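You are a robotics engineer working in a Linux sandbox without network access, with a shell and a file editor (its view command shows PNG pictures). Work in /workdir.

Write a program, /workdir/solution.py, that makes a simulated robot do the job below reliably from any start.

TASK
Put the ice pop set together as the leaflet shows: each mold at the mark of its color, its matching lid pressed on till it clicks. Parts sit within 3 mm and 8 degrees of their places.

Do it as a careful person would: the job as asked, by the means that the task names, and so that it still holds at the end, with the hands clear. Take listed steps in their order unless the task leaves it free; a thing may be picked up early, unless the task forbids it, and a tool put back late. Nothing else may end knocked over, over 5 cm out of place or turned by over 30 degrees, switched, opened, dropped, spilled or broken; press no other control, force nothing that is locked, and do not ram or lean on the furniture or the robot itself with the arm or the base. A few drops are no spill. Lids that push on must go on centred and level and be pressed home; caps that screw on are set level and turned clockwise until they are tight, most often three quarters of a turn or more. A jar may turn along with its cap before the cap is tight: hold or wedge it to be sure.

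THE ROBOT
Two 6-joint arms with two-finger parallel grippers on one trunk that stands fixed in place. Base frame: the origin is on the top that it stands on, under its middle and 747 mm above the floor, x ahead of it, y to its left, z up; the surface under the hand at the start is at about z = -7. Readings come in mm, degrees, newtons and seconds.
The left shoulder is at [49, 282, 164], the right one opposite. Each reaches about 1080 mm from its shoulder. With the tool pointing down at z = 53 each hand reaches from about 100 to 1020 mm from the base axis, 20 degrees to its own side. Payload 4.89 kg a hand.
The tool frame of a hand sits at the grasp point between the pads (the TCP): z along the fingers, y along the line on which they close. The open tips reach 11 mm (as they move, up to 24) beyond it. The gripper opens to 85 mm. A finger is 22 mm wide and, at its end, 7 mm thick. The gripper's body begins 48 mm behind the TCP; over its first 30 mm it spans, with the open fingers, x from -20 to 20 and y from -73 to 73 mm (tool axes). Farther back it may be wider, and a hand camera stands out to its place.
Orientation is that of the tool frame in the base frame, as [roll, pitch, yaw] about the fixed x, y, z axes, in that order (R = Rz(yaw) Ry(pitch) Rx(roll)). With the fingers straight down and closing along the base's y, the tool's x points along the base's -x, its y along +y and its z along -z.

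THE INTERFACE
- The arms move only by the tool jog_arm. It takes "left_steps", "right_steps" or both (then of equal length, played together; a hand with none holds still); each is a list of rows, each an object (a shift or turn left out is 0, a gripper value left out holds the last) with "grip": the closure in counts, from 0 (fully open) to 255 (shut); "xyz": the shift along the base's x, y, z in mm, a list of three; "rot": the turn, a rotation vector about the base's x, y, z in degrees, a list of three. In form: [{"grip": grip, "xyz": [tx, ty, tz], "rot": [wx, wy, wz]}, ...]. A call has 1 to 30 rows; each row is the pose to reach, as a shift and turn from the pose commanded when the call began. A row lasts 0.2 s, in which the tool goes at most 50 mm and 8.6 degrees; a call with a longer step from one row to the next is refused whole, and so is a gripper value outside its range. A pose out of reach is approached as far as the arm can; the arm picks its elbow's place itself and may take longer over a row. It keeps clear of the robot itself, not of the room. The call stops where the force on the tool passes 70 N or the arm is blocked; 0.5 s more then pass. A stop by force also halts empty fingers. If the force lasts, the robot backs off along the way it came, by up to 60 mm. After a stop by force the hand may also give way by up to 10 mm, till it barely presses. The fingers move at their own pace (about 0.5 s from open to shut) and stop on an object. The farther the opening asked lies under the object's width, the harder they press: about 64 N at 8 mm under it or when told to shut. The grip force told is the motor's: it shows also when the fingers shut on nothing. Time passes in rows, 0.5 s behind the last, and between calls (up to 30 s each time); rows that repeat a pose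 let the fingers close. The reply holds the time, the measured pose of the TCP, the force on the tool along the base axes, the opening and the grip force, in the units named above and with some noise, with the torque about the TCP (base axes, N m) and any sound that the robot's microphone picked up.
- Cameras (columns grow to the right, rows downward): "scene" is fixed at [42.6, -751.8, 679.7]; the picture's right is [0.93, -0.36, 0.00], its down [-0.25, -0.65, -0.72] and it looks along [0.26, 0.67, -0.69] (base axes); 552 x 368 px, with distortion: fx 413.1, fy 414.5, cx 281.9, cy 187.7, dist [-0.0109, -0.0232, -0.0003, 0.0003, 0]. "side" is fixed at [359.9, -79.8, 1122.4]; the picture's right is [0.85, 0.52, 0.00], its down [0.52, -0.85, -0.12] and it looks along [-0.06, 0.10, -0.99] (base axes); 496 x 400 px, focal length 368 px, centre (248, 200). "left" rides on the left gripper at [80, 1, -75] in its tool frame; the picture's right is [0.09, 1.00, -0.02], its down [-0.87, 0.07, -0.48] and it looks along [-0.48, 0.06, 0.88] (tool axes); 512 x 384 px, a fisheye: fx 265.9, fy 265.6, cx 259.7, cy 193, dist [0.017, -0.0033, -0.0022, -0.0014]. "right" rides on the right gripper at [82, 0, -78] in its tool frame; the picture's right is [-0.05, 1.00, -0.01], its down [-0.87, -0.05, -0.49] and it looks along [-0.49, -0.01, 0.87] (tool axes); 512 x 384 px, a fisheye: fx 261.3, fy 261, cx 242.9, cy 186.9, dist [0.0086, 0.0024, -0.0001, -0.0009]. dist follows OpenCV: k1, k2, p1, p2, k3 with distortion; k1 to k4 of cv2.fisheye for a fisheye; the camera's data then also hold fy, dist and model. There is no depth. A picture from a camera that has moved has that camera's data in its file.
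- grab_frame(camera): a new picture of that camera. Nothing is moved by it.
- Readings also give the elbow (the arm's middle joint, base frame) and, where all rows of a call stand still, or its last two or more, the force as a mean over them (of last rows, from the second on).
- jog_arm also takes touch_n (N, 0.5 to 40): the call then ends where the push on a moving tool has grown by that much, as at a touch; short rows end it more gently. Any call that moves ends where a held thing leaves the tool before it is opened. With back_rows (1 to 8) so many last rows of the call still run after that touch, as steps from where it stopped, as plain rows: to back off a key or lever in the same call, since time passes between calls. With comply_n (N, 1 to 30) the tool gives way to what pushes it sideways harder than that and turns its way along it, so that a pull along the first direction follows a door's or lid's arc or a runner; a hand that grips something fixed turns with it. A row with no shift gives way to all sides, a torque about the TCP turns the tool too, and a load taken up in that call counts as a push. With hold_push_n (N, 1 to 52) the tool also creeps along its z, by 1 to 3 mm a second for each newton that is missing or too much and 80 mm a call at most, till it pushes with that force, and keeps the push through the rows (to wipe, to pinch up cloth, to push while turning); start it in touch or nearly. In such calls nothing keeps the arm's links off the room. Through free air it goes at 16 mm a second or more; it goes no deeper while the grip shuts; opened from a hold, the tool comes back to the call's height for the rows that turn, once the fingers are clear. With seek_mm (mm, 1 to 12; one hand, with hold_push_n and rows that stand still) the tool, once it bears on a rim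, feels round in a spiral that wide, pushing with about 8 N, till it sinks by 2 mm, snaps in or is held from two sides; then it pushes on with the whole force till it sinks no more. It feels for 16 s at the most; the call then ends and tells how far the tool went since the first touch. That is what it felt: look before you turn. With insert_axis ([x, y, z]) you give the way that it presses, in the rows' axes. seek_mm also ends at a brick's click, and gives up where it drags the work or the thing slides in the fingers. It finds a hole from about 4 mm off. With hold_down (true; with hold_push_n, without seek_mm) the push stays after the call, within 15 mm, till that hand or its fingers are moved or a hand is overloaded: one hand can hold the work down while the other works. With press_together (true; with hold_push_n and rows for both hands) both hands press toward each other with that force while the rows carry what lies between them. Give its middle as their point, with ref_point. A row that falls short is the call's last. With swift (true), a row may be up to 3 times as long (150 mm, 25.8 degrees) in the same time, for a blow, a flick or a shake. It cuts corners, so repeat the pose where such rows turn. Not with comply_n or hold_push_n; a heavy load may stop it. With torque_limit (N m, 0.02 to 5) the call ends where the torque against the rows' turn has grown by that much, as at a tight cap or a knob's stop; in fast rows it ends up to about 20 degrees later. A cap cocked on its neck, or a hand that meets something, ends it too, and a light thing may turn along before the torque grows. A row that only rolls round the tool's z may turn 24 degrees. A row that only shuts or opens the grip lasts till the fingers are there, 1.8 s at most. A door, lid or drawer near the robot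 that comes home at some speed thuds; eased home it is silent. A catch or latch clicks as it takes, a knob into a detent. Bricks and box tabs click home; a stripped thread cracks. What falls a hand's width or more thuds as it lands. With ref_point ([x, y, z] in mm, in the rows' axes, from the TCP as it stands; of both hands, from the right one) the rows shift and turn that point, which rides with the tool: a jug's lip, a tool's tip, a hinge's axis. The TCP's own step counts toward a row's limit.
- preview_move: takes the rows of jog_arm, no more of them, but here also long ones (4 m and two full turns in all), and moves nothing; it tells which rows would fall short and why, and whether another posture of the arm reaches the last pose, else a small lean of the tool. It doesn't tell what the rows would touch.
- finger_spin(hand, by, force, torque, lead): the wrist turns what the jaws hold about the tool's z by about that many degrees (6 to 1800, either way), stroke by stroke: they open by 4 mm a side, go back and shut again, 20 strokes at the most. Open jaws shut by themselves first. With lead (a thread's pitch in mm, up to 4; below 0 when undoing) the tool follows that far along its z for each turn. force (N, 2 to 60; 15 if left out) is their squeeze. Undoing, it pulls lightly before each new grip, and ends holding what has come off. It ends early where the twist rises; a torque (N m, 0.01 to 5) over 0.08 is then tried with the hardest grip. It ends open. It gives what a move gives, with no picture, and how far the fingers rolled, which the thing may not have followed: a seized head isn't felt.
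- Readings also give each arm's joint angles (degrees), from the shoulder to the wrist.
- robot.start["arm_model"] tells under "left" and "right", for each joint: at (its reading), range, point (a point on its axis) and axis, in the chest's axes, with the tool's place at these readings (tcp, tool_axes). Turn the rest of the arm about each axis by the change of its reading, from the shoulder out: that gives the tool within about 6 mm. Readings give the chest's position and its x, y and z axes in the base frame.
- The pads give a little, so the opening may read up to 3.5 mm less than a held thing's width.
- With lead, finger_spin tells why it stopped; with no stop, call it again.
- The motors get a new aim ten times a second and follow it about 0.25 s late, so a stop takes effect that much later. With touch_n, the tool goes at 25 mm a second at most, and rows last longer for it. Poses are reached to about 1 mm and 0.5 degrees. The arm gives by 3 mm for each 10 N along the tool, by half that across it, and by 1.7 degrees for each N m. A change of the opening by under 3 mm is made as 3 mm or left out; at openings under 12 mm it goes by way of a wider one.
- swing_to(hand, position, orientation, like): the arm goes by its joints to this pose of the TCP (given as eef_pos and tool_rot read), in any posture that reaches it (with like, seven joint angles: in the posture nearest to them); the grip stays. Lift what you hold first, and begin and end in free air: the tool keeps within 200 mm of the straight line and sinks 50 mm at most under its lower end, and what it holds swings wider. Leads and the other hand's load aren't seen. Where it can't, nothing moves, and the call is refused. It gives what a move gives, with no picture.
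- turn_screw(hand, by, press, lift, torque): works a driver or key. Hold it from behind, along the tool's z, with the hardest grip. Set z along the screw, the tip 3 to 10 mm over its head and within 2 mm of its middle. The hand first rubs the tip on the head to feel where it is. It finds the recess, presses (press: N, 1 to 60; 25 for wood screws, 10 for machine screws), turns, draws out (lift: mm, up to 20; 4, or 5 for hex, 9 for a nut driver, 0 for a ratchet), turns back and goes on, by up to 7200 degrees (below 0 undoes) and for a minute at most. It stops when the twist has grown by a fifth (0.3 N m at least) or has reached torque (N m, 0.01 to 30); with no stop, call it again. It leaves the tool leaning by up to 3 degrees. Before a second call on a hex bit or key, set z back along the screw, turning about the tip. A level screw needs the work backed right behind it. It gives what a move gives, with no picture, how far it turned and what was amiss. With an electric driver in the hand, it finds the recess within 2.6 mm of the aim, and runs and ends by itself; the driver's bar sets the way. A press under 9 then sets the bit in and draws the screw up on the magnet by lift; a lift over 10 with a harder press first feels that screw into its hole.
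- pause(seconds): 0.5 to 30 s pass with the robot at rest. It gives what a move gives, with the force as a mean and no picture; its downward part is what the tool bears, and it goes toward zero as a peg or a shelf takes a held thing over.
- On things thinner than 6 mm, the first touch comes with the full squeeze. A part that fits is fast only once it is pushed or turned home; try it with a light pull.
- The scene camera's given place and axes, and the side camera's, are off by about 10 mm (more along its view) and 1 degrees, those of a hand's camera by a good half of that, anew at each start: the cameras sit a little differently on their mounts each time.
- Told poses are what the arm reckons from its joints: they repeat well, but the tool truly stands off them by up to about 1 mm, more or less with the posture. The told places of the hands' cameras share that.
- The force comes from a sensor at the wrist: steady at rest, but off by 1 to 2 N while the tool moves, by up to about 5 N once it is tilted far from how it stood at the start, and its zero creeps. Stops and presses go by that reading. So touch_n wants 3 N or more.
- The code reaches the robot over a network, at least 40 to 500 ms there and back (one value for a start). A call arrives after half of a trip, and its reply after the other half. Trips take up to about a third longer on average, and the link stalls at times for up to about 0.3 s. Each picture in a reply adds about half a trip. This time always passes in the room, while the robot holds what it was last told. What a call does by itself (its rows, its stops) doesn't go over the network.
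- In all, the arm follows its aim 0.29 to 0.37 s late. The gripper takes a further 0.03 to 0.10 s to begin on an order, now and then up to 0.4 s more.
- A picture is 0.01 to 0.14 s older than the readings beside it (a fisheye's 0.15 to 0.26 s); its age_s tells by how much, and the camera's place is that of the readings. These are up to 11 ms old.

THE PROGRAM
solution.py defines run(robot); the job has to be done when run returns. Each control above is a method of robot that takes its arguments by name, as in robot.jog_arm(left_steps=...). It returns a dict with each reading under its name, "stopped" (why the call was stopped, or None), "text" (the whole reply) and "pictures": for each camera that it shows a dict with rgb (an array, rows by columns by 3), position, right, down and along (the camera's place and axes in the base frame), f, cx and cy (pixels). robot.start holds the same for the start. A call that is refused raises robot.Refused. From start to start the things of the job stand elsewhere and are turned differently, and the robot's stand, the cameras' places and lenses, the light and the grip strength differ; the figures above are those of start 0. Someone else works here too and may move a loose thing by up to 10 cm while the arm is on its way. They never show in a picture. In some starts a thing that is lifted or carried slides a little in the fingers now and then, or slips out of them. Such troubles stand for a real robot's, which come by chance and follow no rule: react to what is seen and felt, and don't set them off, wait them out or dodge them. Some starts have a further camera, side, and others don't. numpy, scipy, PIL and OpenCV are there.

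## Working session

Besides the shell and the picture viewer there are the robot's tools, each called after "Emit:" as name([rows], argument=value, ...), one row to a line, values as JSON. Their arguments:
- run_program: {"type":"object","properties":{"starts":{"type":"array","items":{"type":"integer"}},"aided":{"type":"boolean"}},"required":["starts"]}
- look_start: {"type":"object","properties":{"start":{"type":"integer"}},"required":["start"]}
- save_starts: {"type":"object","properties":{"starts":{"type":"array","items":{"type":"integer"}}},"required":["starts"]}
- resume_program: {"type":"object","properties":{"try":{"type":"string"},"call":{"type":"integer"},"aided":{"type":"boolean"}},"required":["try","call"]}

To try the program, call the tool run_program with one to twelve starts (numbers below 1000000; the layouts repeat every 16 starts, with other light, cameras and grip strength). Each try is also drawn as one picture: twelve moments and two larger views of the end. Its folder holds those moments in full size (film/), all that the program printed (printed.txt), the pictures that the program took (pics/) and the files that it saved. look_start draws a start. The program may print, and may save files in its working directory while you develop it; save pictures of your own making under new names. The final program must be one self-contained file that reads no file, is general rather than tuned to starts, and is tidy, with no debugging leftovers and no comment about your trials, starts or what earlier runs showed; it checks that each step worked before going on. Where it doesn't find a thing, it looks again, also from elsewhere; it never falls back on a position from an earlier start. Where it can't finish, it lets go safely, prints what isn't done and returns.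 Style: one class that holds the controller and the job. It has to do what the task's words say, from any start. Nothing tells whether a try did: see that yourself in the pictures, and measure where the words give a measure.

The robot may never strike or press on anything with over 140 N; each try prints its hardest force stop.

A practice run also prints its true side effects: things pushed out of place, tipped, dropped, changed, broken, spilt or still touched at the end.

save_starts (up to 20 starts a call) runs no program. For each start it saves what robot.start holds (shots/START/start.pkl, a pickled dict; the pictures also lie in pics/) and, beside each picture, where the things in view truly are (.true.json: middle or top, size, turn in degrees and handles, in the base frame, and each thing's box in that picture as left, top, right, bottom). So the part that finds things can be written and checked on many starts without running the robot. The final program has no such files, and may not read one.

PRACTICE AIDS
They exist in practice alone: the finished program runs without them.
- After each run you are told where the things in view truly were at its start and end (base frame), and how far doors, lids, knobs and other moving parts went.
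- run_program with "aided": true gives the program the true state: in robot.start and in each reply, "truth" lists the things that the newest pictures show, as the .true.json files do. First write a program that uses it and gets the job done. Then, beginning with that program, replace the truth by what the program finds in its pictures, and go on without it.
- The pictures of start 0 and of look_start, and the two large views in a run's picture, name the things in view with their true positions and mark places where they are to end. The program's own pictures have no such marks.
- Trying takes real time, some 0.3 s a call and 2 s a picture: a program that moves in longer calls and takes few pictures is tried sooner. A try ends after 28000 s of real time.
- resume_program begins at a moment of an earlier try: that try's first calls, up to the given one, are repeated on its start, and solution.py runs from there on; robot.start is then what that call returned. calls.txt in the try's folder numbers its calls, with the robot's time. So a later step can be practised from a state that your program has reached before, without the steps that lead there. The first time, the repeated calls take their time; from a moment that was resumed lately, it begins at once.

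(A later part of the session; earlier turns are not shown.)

```bash
cd /workdir && cat src/10_head.py
```

```text
"""Put the ice pop set together: the frame on the stand, then the molds, then the lids.

Things are found by fitting their outlines to pictures of the hand cameras, which are first
calibrated on the frame's marks. A lying part is picked up by one hand and passed to the other,
which takes it by its upper end and sets it in from above.

Poses are 4 x 4 matrices, lengths are in mm and angles in degrees.
"""
from functools import lru_cache, partial
from itertools import chain, combinations, islice, product
from types import SimpleNamespace

import cv2
import numpy as np
from numpy.linalg import inv as inverse
from scipy.optimize import least_squares
from scipy.spatial import ConvexHull
from scipy.spatial.distance import cdist
from scipy.spatial.transform import Rotation

X, Y, Z = np.eye(3)


# ---------------------------------------------------------------- geometry

def shift(offset):
    pose = np.eye(4)
    pose[:3, 3] = offset
    return pose


def turn(vector):
    pose = np.eye(4)
    pose[:3, :3] = cv2.Rodrigues(np.radians(np.asarray(vector, float)))[0]
    return pose


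def pose_of(axes, position):
    pose = shift(position)
    pose[:3, :3] = axes
    return pose


def apply(pose, points):
    return np.asarray(points) @ pose[:3, :3].T + pose[:3, 3]


def length(vectors):
    return np.linalg.norm(vectors, axis=-1)


def unit(vectors):
    return vectors / (length(vectors)[..., None] + 1e-12)


def difference(start, end):
    """The shift and the rotation vector, in base axes, from one pose to another."""
    rotation = Rotation.from_matrix(end[:3, :3] @ start[:3, :3].T)
    return end[:3, 3] - start[:3, 3], rotation.as_rotvec(degrees=True)


def straight(start, end, step=40.0, swing=7.0):
    """Poses on the straight way from start (left out) to end."""
    offset, vector = difference(start, end)
    count = int(max(length(offset) / step, length(vector) / swing)) + 1
    return [pose_of((turn(vector * part) @ start)[:3, :3], start[:3, 3] + offset * part)
            for part in np.arange(1, count + 1) / count]


def ring(width, depth, radius, z, at=(0, 0)):
    """Corner points of a level rounded rectangle."""
    angles = np.radians(np.add.outer([0, 90, 180, 270], np.linspace(0, 90, 5))).ravel()
    x = np.repeat([1, -1, -1, 1], 5) * (width / 2 - radius) + radius * np.cos(angles)
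    y = np.repeat([1, 1, -1, -1], 5) * (depth / 2 - radius) + radius * np.sin(angles)
    return np.c_[x + at[0], y + at[1], np.full(20, float(z))]


def prism(width, depth, radius, bottom, top, at=(0, 0)):
    return np.r_[ring(width, depth, radius, bottom, at), ring(width, depth, radius, top, at)]


def rod(start, end, radius):
    """Spheres (x, y, z, radius) that fill a rod."""
    start, end = np.asarray(start, float), np.asarray(end, float)
    count = int(length(end - start) / radius) + 2
    spheres = np.full((count, 4), float(radius))
    spheres[:, :3] = start + np.outer(np.arange(count) / (count - 1), end - start)
    return spheres


def moved(pose, spheres):
    return np.c_[apply(pose, spheres[:, :3]), spheres[:, 3]]


def grown(spheres, margin):
    return spheres + [0, 0, 0, margin]


def sphere_gap(some, others):
    return (cdist(some[:, :3], others[:, :3]) - some[:, 3:] - others[:, 3]).min()


def in_boxes(boxes, points):
    """The points in the axes of each box."""
    return (points - boxes.centre[:, None]) @ boxes.axes


def box_gap(spheres, boxes):
    outside = np.maximum(np.abs(in_boxes(boxes, spheres[:, :3])) - boxes.half[:, None], 0)
    return (length(outside) - spheres[:, 3]).min(initial=np.inf)


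def screened(boxes, eye, points):
    """Which points lie behind a box."""
    start = in_boxes(boxes, eye[None])
    course = in_boxes(boxes, points) - start + 1e-9
    cuts = (np.multiply.outer([-1, 1], boxes.half[:, None]) - start) / course
    enter, leave = cuts.min(0).max(-1), cuts.max(0).min(-1)
    return ((enter < leave) & (enter < 0.985) & (leave > 0)).any(0)


# ---------------------------------------------------------------- the set, at its nominal size

STEPS = [("mold", ("purple", "blue", "green")), ("mold", ("yellow", "orange", "red")),
         ("lid", ("purple", "blue", "green")), ("lid", ("yellow", "orange", "red"))]
COLORS = STEPS[0][1] + STEPS[1][1]

# The range of hue, and the saturation from which a pixel begins to count as the color.
PAINT = {"red": (-32, 11, 0.19), "orange": (12, 37, 0.19), "yellow": (39, 72, 0.19),
         "green": (85, 150, 0.11), "teal": (155, 200, 0.17), "blue": (204, 246, 0.17),
         "purple": (250, 312, 0.12), "wood": (24, 50, 0.19)}

SLOTS = np.array([[x, y, 0.0] for y in (-1, 1) for x in (-1, 0, 1)])
MARKS, HOLES = SLOTS * [70, 61, 0], SLOTS * [70, 32, 0]
POSTS = list(product((-109, 109), (-59, 59)))
FRAME_ON_TABLE, FRAME_ON_STAND = 19.7, 79.7  # heights of its top face, which holds its origin
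FLANGE, RIM = 69.0, 86.0                     # heights on a mold
PLUG, PLATE = 49.0, 55.0                     # heights of their undersides on a lid
BLOCK_HEIGHT = 58.0
LEAFLET_SLOPE = 55.0
DRAWINGS = np.array([[-150.0, 92, 160], [50, 29, 45]])  # of the leaflet's first and last step

# Every shape is a list of convex pieces.
SHAPES = {
    "mold": [np.r_[ring(36, 18, 4, 0), prism(48, 28.4, 9, FLANGE, RIM)],
             prism(56, 36, 12.5, FLANGE, 71.3)],
    "lid": [prism(12, 3.5, 1, 0, PLUG), prism(41, 22, 6.5, PLUG, PLATE),
            prism(54, 34, 11, PLATE, 57.5), prism(24, 11, 4.5, 57.5, 96.5)],
    "frame": [prism(242, 142, 15, -7, -0.3)] + [prism(6, 50, 2, 0, 20, (x, 0)) for x in (-117, 117)]
             + [prism(18, 18, 9, -FRAME_ON_TABLE, -7, at) for at in POSTS],
    "stand": [prism(252, 152, 20, 0, 14.5)] + [prism(15.7, 15.7, 7.8, 3, 59.5, at) for at in POSTS]
             + [np.r_[prism(9.4, 9.4, 4.7, 59.5, 69.5, at), ring(6.4, 6.4, 3.2, 71.5, at)]
                for at in POSTS],
    "block": [prism(156, 180, 9, 0, BLOCK_HEIGHT)],
    "leaflet": [prism(470, 355, 1, -60, 0, (0, 175))],
}
TOPS = {"mold": [prism(48, 28.4, 9, FLANGE, RIM), SHAPES["mold"][1]], "lid": SHAPES["lid"][1:]}
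MOLD_FACES = ConvexHull(SHAPES["mold"][0]).equations

# The height on a thing at which the middle of its silhouette lies.
MIDDLES = {"mold": 47.0, "lid": 57.0, "frame": 0.0, "stand": 12.0, "block": 42.0}

# The height on a thing at which it bears on its seat.
BEARINGS = {"mold": FLANGE, "lid": PLATE, "frame": 0.0}

# How far it may seem to be off its seat: sideways, in height and in angle.
SEAT_TOLERANCES = {"mold": (4, 3.5, 7), "lid": (5, 6.5, 9), "frame": (7, 4, 2.2)}

# The ways in which a thing rests: its tilt and the height of its middle above the table.
RESTS = {
    "mold": [(83.5 * X, 14.6), (81.7 * Y, 24.8), (0 * X, 47.0), (180 * X, 39.0)],
    "lid": [(106 * X, 16.5), (111 * Y, 25.4), (74.5 * X, 16.9), (0 * X, 66.0)],
    "frame": [(0 * X, FRAME_ON_TABLE)],
    "stand": [(0 * X, 12.0)],
    "block": [(0 * X, 42.0)],
}
TILTS = [0 * X, 180 * X] + [angle * axis for angle in (35, 75, 105, 145) for axis in (X, Y)]

# Where a part can be gripped across: the height on it, its widths along x and y, and a cost.
WAISTS = {"mold": [(38, (45.3, 25.8), 0), (24, (42.6, 23.7), 3), (54, (47.6, 28.0), 6)],
          "lid": [(25, (12.0, 3.5), 0), (13, (12.0, 3.5), 3), (53, (54.0, 34.0), 8),
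                  (78, (24.0, 12.0), 8), (90, (24.0, 12.0), 13)]}

# From above: the height of the finger tips on a thing, its width there and the opening to spare.
TOP_GRASPS = {"mold": (73.0, 28.4, 16), "lid": (59.5, 12.0, 22), "frame": (-13.0, 34.5, 14)}

# How far a fit may stray from its first guess: along and about x, y and z.
RESTING = (30, 30, 1.5, 1.5, 1.5, 30)
LEVEL = (30, 30, 1, 0.05, 0.05, 30)
FREE = (30, 30, 30, 25, 25, 25)
GRIPPED = (4, 0.7, 4, 2, 5, 2)
SEATED = (4, 4, 4, 4, 4, 4)
UNMOVED = (3, 3, 0.2, 0.2, 0.2, 3)
CENTRED = (0.1, 2, 0.1, 0.05, 0.05, 0.05)
SIGHT = 640.0  # no outline is trusted from farther off

# How a thing may have moved between the pads, in the tool's axes.
SLIPS = ([shift(offset) for offset in (0 * Z, 9 * Z, 9 * X, -9 * X, 19 * Z, 30 * Z)]
         + [turn(angle * X) for angle in (11, -11)]
         + [turn(sign * swing * Y) @ shift(-sign * slide * X)
            for slide, swing, sign in product((0, 13, 26), (12, 25, 40, 55, 70), (1, -1))])

# ---------------------------------------------------------------- the robot

HANDS = ("left", "right")
SIDE = {"left": 1, "right": -1}
OTHER = {"left": "right", "right": "left"}
UPPER_ARM, FOREARM, WRIST_OFFSET, WRIST_LINK, TOOL_LENGTH = 425.0, 392.0, 134.0, 100.0, 242.0
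DOWN = turn(180 * Y)
APPROACH = 66.0  # length of the straight way into a grasp
HOVER = 105.0    # of that down into a seat
CRUISE = 130.0   # height above the table at which the hands travel
STROKE = 50.0    # length of a push
RELEASE = 12.0   # the fingers open by this much to let go
WIDE_OPEN = 85.3
MEETINGS = [(440, 0, 130), (400, 0, 190), (440, 100, 150), (440, -100, 150), (350, 0, 250)]
TRUNK = np.concatenate([rod((0, 0, 10), (0, 0, 36), 61), rod((-5, 0, 100), (-170, 0, 900), 28),
                        [[-80, 0, 105, 42]], *(rod((-60, y, 99), (62, y, 99), 13) for y in (-17, 0, 17))])


def tip_reach(opening):
    """How far the finger tips stand beyond the TCP."""
    return np.sqrt(57.15 ** 2 - (opening / 2 - 5.3) ** 2) - 32.4


@lru_cache(maxsize=None)
def gripper_spheres(opening):
    tip, half = tip_reach(opening), opening / 2
    rods = [rod((x, half + 3.5, tip - 3), (x, half + 3.5, tip - 8), 3.6) for x in (-8, -3, 3, 8)]
    for x in (-1, 1):
        rods += [rod((5 * x, half + 7, tip - 12), (5 * x, half + 7, tip - 38), 7),
                 rod((10 * x, half + 8, tip - 46), (10 * x, 13, -77), 10),
                 rod((5 * x, half + 24, tip - 51), (5 * x, 55 + half / 6, -63 - half * 0.57), 11)]
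    finger = np.concatenate(rods)
    return np.r_[finger, finger * [1, -1, 1, 1], rod((0, -18, -76), (0, 18, -76), 29),
                 rod((0, 0, -115), (0, 0, -150), 41), rod((-36, 0, -94), (-36, 0, -106), 25),
                 rod((45, 0, -118), (70, 0, -104), 10), [[82, 0, -97, 22]]]


# ---------------------------------------------------------------- pictures

def project(view, points):
    """Pixels of points in a hand camera's fisheye picture."""
    local = apply(inverse(view.pose), points)
    radius = np.hypot(local[..., 0], local[..., 1]) + 1e-9
    angle = np.arctan2(radius, local[..., 2])
    stretch = angle * np.polyval(view.lens, np.minimum(angle, 1.4) ** 2) / radius
    return local[..., :2] * stretch[..., None] * view.focal + view.centre


def at_height(view, pixel, z):
    """The point at that height which a pixel shows."""
    flat = (np.asarray(pixel) - view.centre) / view.focal
    angle = length(flat)
    for _ in range(4):
        angle = length(flat) / np.polyval(view.lens, angle ** 2)
    ray = view.pose[:3, :3] @ np.r_[unit(flat) * np.sin(angle), np.cos(angle)]
    return view.pose[:3, 3] + ray * (z - view.pose[2, 3]) / min(ray[2], -0.05)


def crossings(blobs):
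    """Pairs of blobs whose rays meet, each with the point at which they do."""
    for pair in combinations(blobs, 2):
        eyes = np.array([blob.view.pose[:3, 3] for blob in pair])
        rays = unit([blob.point for blob in pair] - eyes)
        depths = np.linalg.lstsq(rays.T * [1, -1], eyes[1] - eyes[0], rcond=None)[0]
        ends = eyes + rays * depths[:, None]
        if depths.min() > 80 and length(np.cross(*rays)) > 0.2 and length(ends[1] - ends[0]) < 15:
            yield pair, ends.mean(0)


def sample(image, pixels):
    return cv2.remap(image, pixels.astype(np.float32), None, cv2.INTER_LINEAR)


def likeness(hsv, color):
    """From 0 to 1, how much pixels look like the color. Near wood's hue, plastic must be richer."""
    hue, saturation, value = np.moveaxis(hsv, -1, 0)
    low, high, pale = PAINT[color]
    off = np.abs((hue - (low + high) / 2 + 180) % 360 - 180) - (high - low) / 2
    if color != "wood":
        pale = pale + 0.25 * np.exp(-((hue - 35) / 10) ** 2)
    return (np.clip(0.5 - off / 5, 0, 1) * np.clip((saturation - pale) / 0.2, 0, 1)
            * np.clip((saturation * value - 0.03) / 0.05, 0, 1))


def tint(hsv, color):
    """How far pixels lean toward the color. This also tells on faces that gloss makes pale."""
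    hue, saturation, value = np.moveaxis(hsv, -1, 0)
    return saturation * np.cos(np.radians(hue - np.mean(PAINT[color][:2]))) * np.minimum(4 * value, 1)


def outline(pieces, eye, spacing):
    """Points on the silhouette of convex pieces, with outward normals and their pieces' numbers."""
    ahead = np.concatenate(pieces).mean(0) - eye
    across = unit(np.cross(ahead, [0.3, 0.5, 0.8]))
    basis = np.array([across, np.cross(unit(ahead), across), ahead / (ahead @ ahead)]).T

    def flatten(points):
        local = (points - eye) @ basis
        return local[:, :2] / np.maximum(local[:, 2:], 0.05)

    hulls = [piece[cv2.convexHull(flatten(piece).astype(np.float32), returnPoints=False)[:, 0]]
             for piece in pieces]
    points, tangents, numbers = [], [], []
    for number, hull in enumerate(hulls):
        edges = np.roll(hull, -1, 0) - hull
        spans = length(flatten(hull + edges) - flatten(hull)) + 1e-9
        ends = np.cumsum(spans)
        stations = np.arange(spacing / 2, ends[-1], spacing)
        k = np.searchsorted(ends, stations)
        points.append(hull[k] + edges[k] * (1 - (ends[k] - stations) / spans[k])[:, None])
        tangents.append(edges[k])
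        numbers.append(np.full(len(k), number))
    points, tangents, numbers = map(np.concatenate, (points, tangents, numbers))
    flat, keep = flatten(points), np.ones(len(points), bool)
    for number, corners in enumerate(map(flatten, hulls)):
        outward = unit(np.roll(corners, -1, 0) - corners)[:, ::-1] * [1, -1]
        keep &= (numbers == number) | ((flat @ outward.T - (corners * outward).sum(1)).max(1) > 0.8)
    return points[keep], unit(np.cross(tangents, points - eye))[keep], numbers[keep]


def silhouette(view, pieces, pose):
    """The pixels that convex pieces cover."""
    mask = np.zeros(view.raw.shape[:2], np.uint8)
    for piece in pieces:
        corners = np.round(8 * project(view, apply(pose, piece))).astype(np.int32)
        cv2.fillConvexPoly(mask, cv2.convexHull(corners), 1, shift=3)
    return mask


def glancing(eye, points):
    """Which rays meet a mold, or more so its foot, at so flat an angle that gloss hides its color."""
    slopes = unit(points - eye) @ MOLD_FACES[:, :3].T
    depths = np.where(slopes < 0, (MOLD_FACES @ np.r_[eye, 1]) / (np.abs(slopes) + 1e-9), -np.inf)
    met = depths.argmax(1)
    return slopes[np.arange(len(points)), met] > np.where(MOLD_FACES[met, 2] < -0.9, -0.55, -0.24)


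class IcePopJob:
    """Controller and job. A step that goes wrong raises RuntimeError and is tried again."""

    def __init__(self, robot):
        self.robot = robot
        self.reading = robot.start
        self.rng = np.random.default_rng(0)
        model = robot.start["arm_model"]
        self.shoulder = {hand: np.add(robot.start["chest position"], model[hand]["point"][0])
                         for hand in HANDS}
        self.limits = {hand: np.delete(model[hand]["range"], 2, 0) + [3, -3] for hand in HANDS}
        self.mount = {hand: np.eye(4) for hand in HANDS}   # true camera pose in the told one
        self.gains = {hand: np.ones(3) for hand in HANDS}  # white balance
        self.held = {hand: None for hand in HANDS}
        self.slots = {color: range(6) for color in COLORS}  # where each color's mark may be
        self.scale = 1.0
        self.table = 0.0
        self.surveyed = False
        self.headroom = 0.0  # kept free above level things, on which a lost part may stand
        self.bounds = {"left": (525 * Y, Y), "far": (800 * X, X),  # a point and the outward normal
                       "right": (-740 * Y, -Y), "near": (-420 * X, -X)}
        self.frame, self.stand, self.block, self.leaflet = (
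            self.new_thing(*names) for names in
            (("frame", "white"), ("stand", "teal"), ("block", "wood"), ("leaflet", "white")))
        self.parts = {names: self.new_thing(*names) for names in product(("mold", "lid"), COLORS)}
        self.things = [self.frame, self.stand, self.block, self.leaflet, *self.parts.values()]

    @staticmethod
    def new_thing(kind, color):
        """pose is None while unknown, merit is the evidence for it, in_tool the pose in a hand."""
        return SimpleNamespace(kind=kind, color=color, name=f"{color} {kind}", pose=None, merit=0.0,
                               in_tool=None, width=0.0, fallen=False, seated=False, clicked=False,
                               troubles=0)

    def twin(self, thing):
        """A mold's lid, or a lid's mold."""
        return self.parts.get(("lid" if thing.kind == "mold" else "mold", thing.color))

    def base(self, thing):
        return self.stand if thing is self.frame else self.frame

    def pieces(self, thing, pose=None):
        """A thing's pieces, without what is sunk in a hole when it stands at this pose."""
        pose = thing.pose if pose is None else pose
        sunk = thing.seated or (thing.kind == "lid" and thing.in_tool is None and pose[2, 2] > 0.95)
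        shapes = TOPS if sunk and thing.kind in TOPS else SHAPES
        return [piece * (1 if thing is self.leaflet else self.scale) for piece in shapes[thing.kind]]

    def middle(self, thing):
        """The middle of a thing, in its own axes."""
        return MIDDLES[thing.kind] * self.scale * Z

    def spheres(self, thing):
        """Spheres on a thing, in its own axes."""
        rods = [rod(a, b, 6) for piece in self.pieces(thing)
                for a, b in combinations(np.r_[piece[2:20:5], piece[-18::5]], 2)]
        return np.unique(np.round(np.concatenate(rods) / 6) * 6, axis=0)

    def obstacles(self, *without):
        """Boxes round all things but those named and those held."""
        left_out = [*without, *self.held.values()]
        boxes = self.boxes(thing for thing in self.things
                           if not any(thing is other for other in left_out))
        boxes.centre[boxes.axes[:, 2, 2] > 0.95] += self.headroom * Z
        return boxes

    def boxes(self, things):
        """Boxes round the pieces of those things whose poses are known."""
        rows = [(apply(thing.pose, (piece.min(0) + piece.max(0)) / 2), thing.pose[:3, :3],
                 np.ptp(piece, axis=0) / 2)
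                for thing in things if thing is not None and thing.pose is not None
                for piece in self.pieces(thing)]
        return SimpleNamespace(centre=np.reshape([row[0] for row in rows], (-1, 3)),
                               axes=np.reshape([row[1] for row in rows], (-1, 3, 3)),
                               half=np.reshape([row[2] for row in rows], (-1, 3)))

    def relocate(self, thing, pose):
        """Note a thing's new pose. The stand and all that is seated on it move as one."""
        change = pose @ inverse(thing.pose)
        for other in self.things:
            if other is thing or (thing.seated and other.seated):
                other.pose = change @ other.pose
```

```bash
cd /workdir && cat src/20_arm.py
```

```text
    # ------------------------------------------------------------ the arms' model

    def tool(self, hand):
        rotation = Rotation.from_euler("xyz", self.reading[f"{hand}_tool_rot"], degrees=True)
        return pose_of(rotation.as_matrix(), self.reading[f"{hand}_eef_pos"])

    def joints(self, hand):
        return np.delete(self.reading[f"{hand}_joint angles"], 2)

    def opening(self, hand):
        return self.reading[f"{hand}_width"]

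    def linkage(self, hand, joints):
        """The tool's pose at these joint angles, the elbow, the wrist and the arm's inward axis."""
        side = SIDE[hand]
        heading = turn(-side * joints[0] * Z)
        inward = -side * heading[:3, 1]
        elbow = self.shoulder[hand] + UPPER_ARM * (heading @ turn(joints[1] * Y))[:3, 2]
        wrist = elbow + FOREARM * (heading @ turn((joints[1] + joints[2]) * Y))[:3, 2]
        tool = (shift(wrist + WRIST_OFFSET * inward) @ heading
                @ turn((joints[1] + joints[2] - joints[3]) * Y) @ shift(WRIST_LINK * X)
                @ turn(side * (joints[4] - 90) * X) @ turn(side * joints[5] * Z)
                @ DOWN @ shift(TOOL_LENGTH * Z))
        return tool, elbow, wrist, inward

    def solve(self, hand, tool):
        """The joint angles for a pose of the tool, or None if it is out of reach."""
        side = SIDE[hand]
        centre = apply(tool, -TOOL_LENGTH * Z) - self.shoulder[hand]
        radius = length(centre[:2])
        if radius < WRIST_OFFSET + 30:
            return None
        heading = np.degrees(np.arctan2(centre[1], centre[0])
                             + side * np.arcsin(WRIST_OFFSET / radius))
        local = turn(-heading * Z) @ tool @ DOWN
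        pitch, roll = np.arctan2(local[0, 2], local[2, 2]), np.arcsin(np.clip(-local[1, 2], -1, 1))
        out = np.sqrt(radius ** 2 - WRIST_OFFSET ** 2) - WRIST_LINK * np.cos(pitch)
        up = centre[2] + WRIST_LINK * np.sin(pitch)
        cosine = (out ** 2 + up ** 2 - UPPER_ARM ** 2 - FOREARM ** 2) / (2 * UPPER_ARM * FOREARM)
        if not -0.97 < cosine < 0.93 or abs(roll) > np.radians(72):
            return None
        bend = np.arccos(cosine)
        lean = np.arctan2(out, up) - np.arctan2(FOREARM * np.sin(bend), UPPER_ARM + FOREARM * cosine)
        joints = np.r_[-side * heading, np.degrees(
            [lean, bend, lean + bend - pitch, np.pi / 2 + side * roll,
             side * np.arctan2(local[1, 0], local[1, 1])])]
        low, high = self.limits[hand].T
        return joints if np.all((joints >= low) & (joints <= high)) else None

    def body(self, hand, joints=None, opening=None, load=None):
        """The arm as groups of spheres; what isn't given is as it is now."""
        joints = self.joints(hand) if joints is None else joints
        opening = self.opening(hand) if opening is None else opening
        tool, elbow, wrist, inward = self.linkage(hand, joints)
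        shoulder, centre = self.shoulder[hand], apply(tool, -TOOL_LENGTH * Z)
        foot = rod(shoulder - 150 * Z, shoulder, 66)
        upper = np.r_[rod(shoulder + 60 * inward, shoulder + 150 * inward, 66),
                      rod(shoulder + 138 * inward, elbow + 138 * inward, 54)]
        fore = np.r_[rod(elbow + 20 * inward, elbow + 150 * inward, 62), rod(elbow, wrist, 46)]
        head = np.r_[rod(wrist, wrist + WRIST_OFFSET * inward, 43),
                     rod(1.3 * (wrist + WRIST_OFFSET * inward) - 0.3 * centre, centre, 43),
                     rod(apply(tool, -275 * Z), apply(tool, -180 * Z), 43)]
        gripper = moved(tool, gripper_spheres(round(opening)))
        if load is not None:
            gripper = np.r_[gripper, moved(tool, load)]
        links = np.r_[foot, upper, fore, head]
        return SimpleNamespace(foot=foot, upper=upper, fore=fore, head=head, gripper=gripper,
                               whole=np.r_[links, gripper], padded=np.r_[grown(links, 25), gripper])

    def load(self, hand):
        """Spheres on what the hand holds, in the tool's axes."""
        thing = self.held[hand]
        return None if thing is None else moved(thing.in_tool, self.spheres(thing))

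    def clearance(self, arm, other, boxes):
        """The least room between an arm and the things, the table, the other arm and itself."""
        outer = np.r_[grown(np.r_[arm.fore, arm.head], 8), arm.gripper]
        return min(box_gap(np.r_[outer, arm.upper], boxes), sphere_gap(outer, TRUNK),
                   sphere_gap(grown(np.r_[arm.upper, arm.fore, arm.head], 25), other.whole),
                   sphere_gap(arm.gripper, other.padded),
                   sphere_gap(np.r_[arm.head, arm.gripper], grown(np.r_[arm.foot, arm.upper], 25)),
                   sphere_gap(arm.gripper, arm.fore),
                   5 * (outer[:, 2] - outer[:, 3] - self.table).min(),
                   *(((point - outer[:, :3]) @ outward - outer[:, 3]).min()
                     for point, outward in self.bounds.values()))

    def room_at(self, hand, tool, other, boxes, opening=None, load=None):
        joints = self.solve(hand, tool)
        if joints is None:
            return -np.inf
        return self.clearance(self.body(hand, joints, opening, load), other, boxes)

    def route(self, hand, goal):
        """Poses of the tool along a free way to the goal, or None."""
        start, end = self.joints(hand), self.solve(hand, goal)
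        if end is None:
            return None
        other, boxes, load = self.body(OTHER[hand]), self.obstacles(), self.load(hand)
        ends = [self.tool(hand), goal]

        def room(joints):
            return self.clearance(self.body(hand, joints, load=load), other, boxes)

        def way(corners, margin, slope):
            poses = []
            for a, b in zip(corners, corners[1:]):
                for joints in np.linspace(a, b, int(np.abs((b - a) / [2, 2, 2, 4, 4, 6]).max()) + 2)[1:]:
                    poses.append(self.linkage(hand, joints)[0])
                    wanted = min(gap - 1.5 + slope * length(poses[-1][:3, 3] - pose[:3, 3])
                                 for gap, pose in zip(end_gaps, ends))
                    if room(joints) < min(wanted, margin):
                        return None
            return poses

        end_gaps = [room(start), room(end)]
        lifts = sorted(product((0, 50, 110, 190), repeat=2), key=sum)
        if length((ends[1] - ends[0])[:2, 3]) > 60:
            lowest = [(self.body(hand, joints, load=load).gripper @ [0, 0, 1, -1]).min()
                      for joints in (start, end)]
            lifts = [*(np.maximum(self.table + CRUISE - np.array(lowest), 0) + lifts[:6]), *lifts]
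        for care, attempt in product(((25, 0.15), (10, 0.04)), range(120)):
            over = [shift(lift * Z) @ pose for lift, pose in zip(lifts[attempt % len(lifts)], ends)]
            corners = [self.solve(hand, pose) for pose in over]
            corners = [joints for joints in corners if joints is not None]
            if attempt >= len(lifts):
                shares = np.repeat(self.rng.random(4), [1, 3, 1, 1])
                spread = self.rng.uniform(0.3, 1.2) * np.array([20, 15, 20, 25, 20, 50])
                detour = self.rng.normal(start + shares * (end - start), spread)
                if self.solve(hand, self.linkage(hand, detour)[0]) is None or abs(detour[5]) > 170:
                    continue
                corners.insert(len(corners) // 2, detour)
            poses = way([start, *corners, end], *care)
            if poses:
                return poses
        return None

    # ------------------------------------------------------------ moving

    def take_reading(self, reading):
        """Keep a reply, and keep track of clicks and of what the hands hold."""
        self.reading = reading
        click = any(sound in str(reading.get("heard")) for sound in ("snap", "click"))
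        for hand, thing in self.held.items():
            if thing is not None:
                thing.clicked |= click and thing.kind == "lid"
                self.check_grip(hand, thing)

    def check_grip(self, hand, thing):
        """Fingers that have closed further hold a thing by its thin side now, or have lost it."""
        if self.opening(hand) < thing.width - 5:
            roll = np.degrees(np.arctan2(thing.in_tool[1, 1], thing.in_tool[1, 0])) % 180 - 90
            thing.in_tool, thing.width = thing.in_tool @ turn(roll * Z), self.opening(hand)
        thing.pose = self.tool(hand) @ thing.in_tool
        if self.opening(hand) < 1.2:
            self.held[hand], thing.in_tool, thing.merit, thing.fallen = None, None, 0.0, True
            thing.pose[2, 3] += self.table + 25 - apply(thing.pose, self.middle(thing))[2]
            raise RuntimeError(f"the {thing.name} has slipped from the {hand} hand")

    def jog(self, hand, rows, **options):
        """One call of jog_arm. Returns why it was stopped, or None."""
        try:
            self.take_reading(self.robot.jog_arm(**{f"{hand}_steps": rows}, **options))
        except self.robot.Refused as refusal:
            raise RuntimeError(f"a move was refused: {refusal}") from refusal
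        return self.reading["stopped"]

    def follow(self, hand, poses, step=40.0, **options):
        """Lead the tool through the poses. Returns why it was stopped, or None."""
        fine = [pose for a, b in zip([self.tool(hand), *poses], poses)
                for pose in straight(a, b, step / 5, 1.4)]
        stations = [self.tool(hand)]
        for pose in fine:
            offset, vector = difference(stations[-1], pose)
            if length(offset) > 0.8 * step or length(vector) > 6 or pose is fine[-1]:
                stations.append(pose)
        for first in range(0, len(stations) - 1, 29):
            steps = [difference(stations[first], pose) for pose in stations[first + 1:first + 30]]
            rows = [{"xyz": offset.tolist(), "rot": vector.tolist()} for offset, vector in steps]
            stopped = self.jog(hand, rows + rows[-1:], **options)
            if stopped:
                return stopped
        return None

    def arrive(self, hand, poses, **options):
        stopped = self.follow(hand, poses, **options)
        offset, vector = difference(self.tool(hand), poses[-1])
        if stopped or length(offset) > 6 or length(vector) > 3:
            raise RuntimeError(f"the {hand} hand fell short: {stopped or 'no room for the arm'}")

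    def travel(self, hand, goal):
        poses = self.route(hand, goal)
        if poses is None:
            raise RuntimeError(f"the {hand} hand finds no free way")
        self.arrive(hand, poses)

    def trim(self, hand, goal):
        """Take out what a move has missed."""
        for _ in range(3):
            offset, vector = difference(self.tool(hand), goal)
            if length(offset) < 0.3 and length(vector) < 0.2:
                return
            self.arrive(hand, [goal], step=15)

    def set_opening(self, hand, opening):
        self.jog(hand, [{"grip": int(np.clip(round(255 * (1 - opening / WIDE_OPEN)), 0, 255))}])

    def back_off(self):
        """Raise a hand that has been left in a tight spot."""
        for hand in HANDS:
            other, boxes, load = self.body(OTHER[hand]), self.obstacles(), self.load(hand)
            tools = [shift(up * Z) @ self.tool(hand) for up in (0, 50, 100)]
            best = np.argmax([min(self.room_at(hand, tool, other, boxes, load=load), 3) for tool in tools])
            if best:
                self.follow(hand, [tools[best]], step=6, touch_n=8)

    def parking(self, hand):
        """A pose at which an arm is out of the other's way."""
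        boxes = self.obstacles()
        for x, y in ((400, 400), (370, 340), (340, 285))[0 if self.surveyed else 2:]:
            goal = shift([x, y * SIDE[hand], 460 if self.held[hand] is None else 220]) @ DOWN
            if self.room_at(hand, goal, SimpleNamespace(whole=TRUNK, padded=TRUNK), boxes) > 25:
                break
        return goal

    def parked(self, hand):
        return self.body(hand, self.solve(hand, self.parking(hand)))

    def park(self, hand):
        """Take an arm out of the way. The other one goes first if it hems this one in."""
        goal = self.parking(hand)
        if length(self.tool(hand)[:3, 3] - goal[:3, 3]) > 10:
            if self.route(hand, goal) is None:
                self.travel(OTHER[hand], self.parking(OTHER[hand]))
            self.travel(hand, goal)
```

```bash
cd /workdir && cat src/30_see.py
```

```text
    # ------------------------------------------------------------ seeing

    def picture(self, hand):
        self.take_reading(self.robot.pause(seconds=0.5))
        shot = self.robot.grab_frame(camera=hand)["pictures"][hand]
        axes = Rotation.from_matrix(np.array([shot["right"], shot["down"], shot["along"]]).T)
        view = SimpleNamespace(
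            hand=hand, raw=shot["rgb"], told=pose_of(axes.as_matrix(), shot["position"]),
            focal=np.array([shot["f"], shot["fy"]]), centre=np.array([shot["cx"], shot["cy"]]),
            lens=np.r_[shot["dist"][::-1], 1.0],
            robot=np.r_[self.body("left").whole, self.body("right").whole, TRUNK])
        return self.develop(view)

    def develop(self, view):
        """Apply what is known of the camera's mount and color cast to a view."""
        view.pose = view.told @ self.mount[view.hand]
        balanced = (view.raw * self.gains[view.hand] / 255).astype(np.float32)
        view.rgb = cv2.GaussianBlur(balanced, (0, 0), 0.6)
        view.hsv = cv2.cvtColor(view.rgb, cv2.COLOR_RGB2HSV)
        return view

    def look(self, hand, target, distance, heading, dip, reserved=()):
        """A list with the view from the free viewpoint nearest to the one asked for, if there is one.

        The viewpoint also leaves room for the other arm in the reserved postures.
        """
        others, boxes = [self.body(OTHER[hand]), *reserved], self.obstacles()
        changes = sorted(product((0, 60, 130), (0, 25, -25, 55, -55, 90, -90), (0, -15, 15, -30)),
                         key=lambda change: np.abs(change) @ [0.6, 1, 1.5])
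        tools = (shift(target) @ turn((heading + aside) * Z) @ turn((dip + steeper - 90) * Y)
                 @ shift((distance + farther) * Z) @ turn(29 * Y) @ DOWN @ shift([-81, 0, 77])
                 for farther, aside, steeper in changes)
        free = (tool for tool in tools
                if all(self.room_at(hand, tool, other, boxes, WIDE_OPEN) > 15 for other in others))
        for tool in islice(free, 0, 20, 4):
            poses = self.route(hand, tool)
            if poses:
                self.arrive(hand, poses)
                self.set_opening(hand, WIDE_OPEN)
                return [self.picture(hand)]
        return []

    @staticmethod
    def visible(view, points, boxes):
        """Which points lie in the picture, behind neither a box nor the robot."""
        eye, pixels = view.pose[:3, 3], project(view, points)
        rays, spheres = unit(points - eye), view.robot[:, :3] - eye
        along = rays @ spheres.T
        behind_robot = (((spheres ** 2).sum(1) - along ** 2 < (view.robot[:, 3] + 1.5) ** 2)
                        & (along > 25) & (along < length(points - eye)[:, None] + 5))
        return (np.all((pixels > 4) & (pixels < np.subtract(view.raw.shape[1::-1], 5)), axis=1)
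                & (rays @ view.pose[:3, 2] > 0.53) & ~behind_robot.any(1)
                & ~screened(boxes, eye, points))

    @staticmethod
    def blobs(view, color, z, least, most, level):
        """Patches of a color whose area, taken to lie at height z, is within the bounds."""
        mask = (likeness(view.hsv, color) > level).astype(np.uint8)
        mask = cv2.morphologyEx(mask, cv2.MORPH_CLOSE, np.ones((3, 3), np.uint8))
        count, labels, stats, centres = cv2.connectedComponentsWithStats(mask)
        found = []
        for label in range(1, count):
            point = at_height(view, centres[label], z)
            area = stats[label, 4] * (length(point - view.pose[:3, 3]) / view.focal[0]) ** 2
            if least < area < most:
                found.append(SimpleNamespace(color=color, pixel=centres[label], point=point,
                                             size=stats[label, 4], mask=labels == label, view=view))
        return found

    def patches(self, thing, views, unexplained):
        """Blobs that may show a thing, even before a paler backdrop of its hue.

        If so asked, they leave out what its mark and its twin cover.
        """
        least, most = (250, 9000) if thing.color in COLORS else (12000, 70000)
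        twin, z, found = self.twin(thing), self.table + 30, []
        for view in views:
            covered = 0
            if unexplained and twin:
                covered = silhouette(view, [self.mark(thing.color)], self.frame.pose)
                if twin.pose is not None:
                    covered |= silhouette(view, self.pieces(twin), twin.pose)
                covered = cv2.dilate(covered, np.ones((7, 7), np.uint8))
            for backdrop in self.blobs(view, thing.color, z, most, np.inf, 0.35):
                saturation = view.hsv[..., 1]
                covered |= backdrop.mask & (saturation < np.median(saturation[backdrop.mask]) + 0.2)
            found += self.blobs(view, thing.color, z, least, most, 0.35 + covered)
        return [blob for blob in found if length(blob.point - blob.view.pose[:3, 3]) < SIGHT]

    def mark(self, color):
        return prism(28, 12, 0.2, -0.1, 0, MARKS[self.slots[color][0]]) * self.scale

    def painted(self, thing, pose):
        """The pieces of a thing that show by their color, and these colors."""
        if thing is self.frame:
            return [self.mark(color) for color in COLORS], COLORS
        pieces = self.pieces(thing, pose)
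        return pieces, [thing.color] * len(pieces)

    def edges(self, view, thing, pose, boxes, reach):
        """Seek the picture's edges within reach (pixels) of the thing's outline at this pose."""
        eye = view.pose[:3, 3]
        pieces, colors = self.painted(thing, pose)
        spacing = 5.0 if thing.kind in ("stand", "block") else 2.0
        local_eye = apply(inverse(pose), eye)
        points, normals, numbers = outline(pieces, local_eye, spacing)
        pale = (thing.kind == "mold") & (numbers == 0)
        pale[pale] = glancing(local_eye / self.scale, (points - normals)[pale] / self.scale)
        points, normals = apply(pose, points), normals @ pose[:3, :3].T
        visible = self.visible(view, points, boxes)
        blends = screened(self.boxes([self.twin(thing)]), eye, 4 * (points + 1.5 * normals) - 3 * eye)
        seen = visible & ~pale & ~blends
        if seen.sum() < 12 or length(pose[:3, 3] - eye) > SIGHT:
            return None
        points, normals, colors = points[seen], normals[seen], np.array(colors)[numbers[seen]]
        pixel_size = np.maximum(length(points - eye) / view.focal[0], 0.7)
        steps = np.arange(-reach - 2.5, reach + 2.6, 0.5)
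        across = normals[:, None] * np.outer(pixel_size, steps)[..., None]
        strips = sample(view.rgb, project(view, points[:, None] + across))
        hsv = cv2.cvtColor(strips, cv2.COLOR_RGB2HSV)
        inside = np.zeros(hsv.shape[:2])
        for color in set(colors):
            inside[colors == color] = likeness(hsv[colors == color], color)
        fall = np.clip(inside[:, :-8] - inside[:, 8:], 0, 1)
        if thing.color in COLORS:
            tints = tint(hsv, thing.color)
            fading = np.clip(4 * (tints[:, :-8] - tints[:, 8:] - 0.02), 0, 0.4)
            fall = np.maximum(fall, fading * (1 - inside[:, 8:]))
        change = strips[:, 5:-3] - strips[:, 3:-5]
        contrast = length(change - 0.6 * change.mean(2, keepdims=True))
        strength = contrast * np.minimum(fall, 0.5) * (1 - 0.5 * (steps[4:-4] / (reach + 0.5)) ** 2)
        rows, best = np.arange(len(points)), strength[:, 1:-1].argmax(1) + 1
        before, peak, after = (contrast[rows, best + k] for k in (-1, 0, 1))
        fraction = np.clip((after - before) / np.maximum(4 * peak - 2 * (before + after), 1e-6), -1, 1)
        return SimpleNamespace(points=points, normals=normals, pixel_size=pixel_size,
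                               miss=steps[best + 4] + fraction / 2, share=visible.mean(),
                               sure=np.clip((fall[rows, best] - 0.1) / 0.3, 0, 1))

    def fit(self, thing, guess, views, slack, reach=8, axes=np.eye(3)):
        """Fit a thing's outline to the views, with so much slack along and about the axes.

        The result has the pose, the share of the seen outline that lies on edges (score), how much
        more of it does than doesn't (merit) and the greatest share that one view shows (seen).
        """
        boxes = self.boxes(other for other in self.things if other is not thing)
        pose, strayed, prior = guess, np.zeros(6), np.diag(1.0 / np.square(slack))
        for reach in [r for r in (24, 16, 12, 8, 8, 5, 5, 3, 3, 2, 2) if r <= reach]:
            found = [e for e in (self.edges(view, thing, pose, boxes, reach) for view in views) if e]
            pivot = apply(pose, self.middle(thing))
            matrix, pull = prior.copy(), -prior @ strayed
            for e in found:
                levers = np.radians(np.cross(e.points - pivot, e.normals))
                slopes = np.c_[e.normals @ axes, levers @ axes] / e.pixel_size[:, None]
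                weights = 0.3 * e.sure / (1 + (3 * e.miss / reach) ** 2) / reach
                matrix += slopes.T * weights @ slopes
                pull += slopes.T * weights @ e.miss
            step = np.linalg.solve(matrix, pull)
            strayed += step
            pose = shift(pivot + axes @ step[:3]) @ turn(axes @ step[3:]) @ shift(-pivot) @ pose
        hits = [e.sure * (np.abs(e.miss) < 1.2) for e in found]
        return SimpleNamespace(pose=pose, middle=apply(pose, self.middle(thing)),
                               score=np.concatenate(hits).mean() if hits else 0.0,
                               merit=sum((hit - 0.5) @ (1 / e.pixel_size) for hit, e in zip(hits, found)),
                               seen=max((e.share for e in found), default=0.0))

    def find_marks(self, view, z):
        """The pose at height z that explains most marks in a view, and each color's slot."""
        blobs = [blob for color in COLORS for blob in self.blobs(view, color, z, 90, 650, 0.25)]
        marks = MARKS * self.scale
        best = (0.0, None, {})
        for one, two in combinations(blobs, 2):
            seen = two.point - one.point
            for i, j in product(self.slots[one.color], self.slots[two.color]):
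                span = marks[j] - marks[i]
                if i == j or one.color == two.color or abs(length(seen) / length(span) - 1) > 0.18:
                    continue
                spread = marks * length(seen) / length(span)
                angle = np.degrees(np.arctan2(np.cross(span, seen)[2], span @ seen))
                pose = shift(one.point) @ turn(angle * Z) @ shift(-spread[i])
                gaps = cdist([blob.point for blob in blobs], apply(pose, spread))
                near = {blobs[b].color: (k, gaps[b, k]) for k, b in enumerate(gaps.argmin(0))
                        if gaps[b, k] < 10 and k in self.slots[blobs[b].color]}
                merit = sum(1 - gap / 30 for _, gap in near.values())
                if len(near) >= (2 if self.frame.seated else 4) and merit > best[0]:
                    best = (merit, pose, {color: [k] for color, (k, _) in near.items()})
        return best[1:]

    def spot_frame(self, views):
        """Fits of the frame. As its marks merge with molds, a seated one is sought all round, too."""
        frame, last, fits = self.frame, self.frame.pose, []
        heights = [last[2, 3]] if frame.seated else self.table + np.array([20, 50, 80])
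        guesses = [self.find_marks(view, z)[0] for view in views for z in heights]
        if frame.seated:
            guesses += [shift([x, y, 0]) @ last for x, y in product(range(-100, 101, 20), repeat=2)]
        for guess in guesses:
            if guess is not None:
                self.relocate(frame, guess)
                fits.append(self.fit(frame, guess, views, LEVEL if frame.seated else FREE, 16))
        self.relocate(frame, last)
        return fits

    def overlap(self, blob, thing, pose):
        """How alike a blob and the thing's silhouette are, their middles laid on each other."""
        pixels = cv2.findNonZero(silhouette(blob.view, self.pieces(thing, pose), pose))
        if pixels is None:
            return 0.0
        pixels = np.round(pixels[:, 0] - pixels.mean(0) + blob.pixel).astype(int)
        columns, rows = np.clip(pixels, 0, np.subtract(blob.mask.shape[::-1], 1)).T
        common = blob.mask[rows, columns].sum()
        return common / (len(pixels) + blob.size - common)

    def sites(self, thing, views, resting):
        """Blobs that may show the thing, with the tilts that it may have and its middle for each.

        A resting thing's height is known. Any other is placed where the rays of two blobs meet.
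        """
        blobs = self.patches(thing, views, unexplained=False)
        if resting:
            for blob in blobs:
                yield [blob], [(tilt, at_height(blob.view, blob.pixel, self.table + self.scale * z))
                               for tilt, z in RESTS[thing.kind]]
        else:
            for pair, point in crossings(self.patches(thing, views, unexplained=True) + blobs):
                yield pair, [(tilt, point) for tilt in TILTS]

    def spot(self, thing, views, taken, resting):
        """The good fits of a thing anywhere in the views, but for at the places taken."""
        slack, reach = (RESTING if resting else FREE, 12) if thing.color in COLORS else (LEVEL, 24)
        fits = [self.fit(thing, self.seat(thing, slot), views, FREE, reach)
                for slot in range(0 if resting else 6)]
        for blobs, options in self.sites(thing, views, resting):
            explained = taken + [fit.middle for fit in fits if fit.score > 0.85]
            if any(length(place - point) < 15 for place in explained for _, point in options):
                continue
            guesses = []
            for tilt, point in options:
                if np.any(point < [-100, -760, self.table - 10]) or np.any(point > [850, 760, 200]):
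                    continue
                poses = [shift(point) @ turn(yaw * Z) @ turn(tilt) @ shift(-self.middle(thing))
                         for yaw in range(0, 360 if length(tilt) % 180 else 180, 15)]
                merits = np.array([np.mean([self.overlap(blob, thing, pose) for blob in blobs])
                                   for pose in poses])
                peaks = merits >= np.maximum(np.roll(merits, 1), np.roll(merits, -1)).clip(0.4)
                guesses += [(merits[k], poses[k]) for k in np.flatnonzero(peaks)]
            for _, pose in sorted(guesses, key=lambda guess: -guess[0])[:4]:
                pose = self.fit(thing, pose, [blob.view for blob in blobs], slack, reach).pose
                fits.append(self.fit(thing, pose, views, slack, 5))
        solid = self.boxes(part for part in self.parts.values() if part.seated)
        return [fit for fit in fits if fit.seen > 0.6 and fit.score > 0.62
                and box_gap(np.array([[*fit.middle + 4 * Z, 0]]), solid) > 0]

    def find_leaflet(self, views):
        """The pose of the leaflet's page, from the two bold stands that are drawn on it; or None."""
        blobs = [blob for view in views for level in (0.15, 0.5)
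                 for blob in self.blobs(view, "teal", self.table + 100, 150, 6000, level)]
        points = [point for _, point in crossings(blobs) if point[0] > 450]
        span, best = DRAWINGS[0] - DRAWINGS[1], (30, None)
        for upper, lower in product(points, repeat=2):
            seen = upper - lower
            size = length(seen) / length(span)
            heading = turn(np.degrees(np.arctan2(seen[1], seen[0]) - np.arctan2(span[1], span[0])) * Z)
            feet = [upper, lower] - apply(heading, DRAWINGS * size)
            miss = np.abs(feet[:, 2] - self.table).sum()
            if 0.85 < size < 1.15 and heading[0, 1] > 0.85 and miss < best[0]:
                best = (miss, shift([*feet[0, :2], self.table]) @ heading @ turn(LEAFLET_SLOPE * X))
        return best[1]

    def find_wall(self, views, heading):
        """A point on the table's left edge, along which a wall stands, and its outward normal."""
        offsets = np.arange(500.0, 780.0, 2)
        ranked = []
        for yaw in heading + np.arange(-8, 8.1, 0.5):
            line = apply(shift([330, 0, self.table]) @ turn(yaw * Z), np.linspace(-200 * X, 200 * X, 80))
            sharpness = 0
            for view in views:
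                strip = sample(view.rgb, project(view, line[:, None] + np.outer(offsets, Y)))
                strip = cv2.blur(np.log(strip + 0.05), (1, 7))
                step = strip[:, 4:] - strip[:, :-4]
                sharpness += length(step[:, 4:-4] - (step[:, 8:] + step[:, :-8]) / 2).clip(0, 0.06).mean(0)
            ranked.append((sharpness.max(), yaw, offsets[6 + sharpness.argmax()]))
        _, yaw, offset = max(ranked)
        return np.array([330, offset, 0]), turn(yaw * Z)[:3, 1]
```

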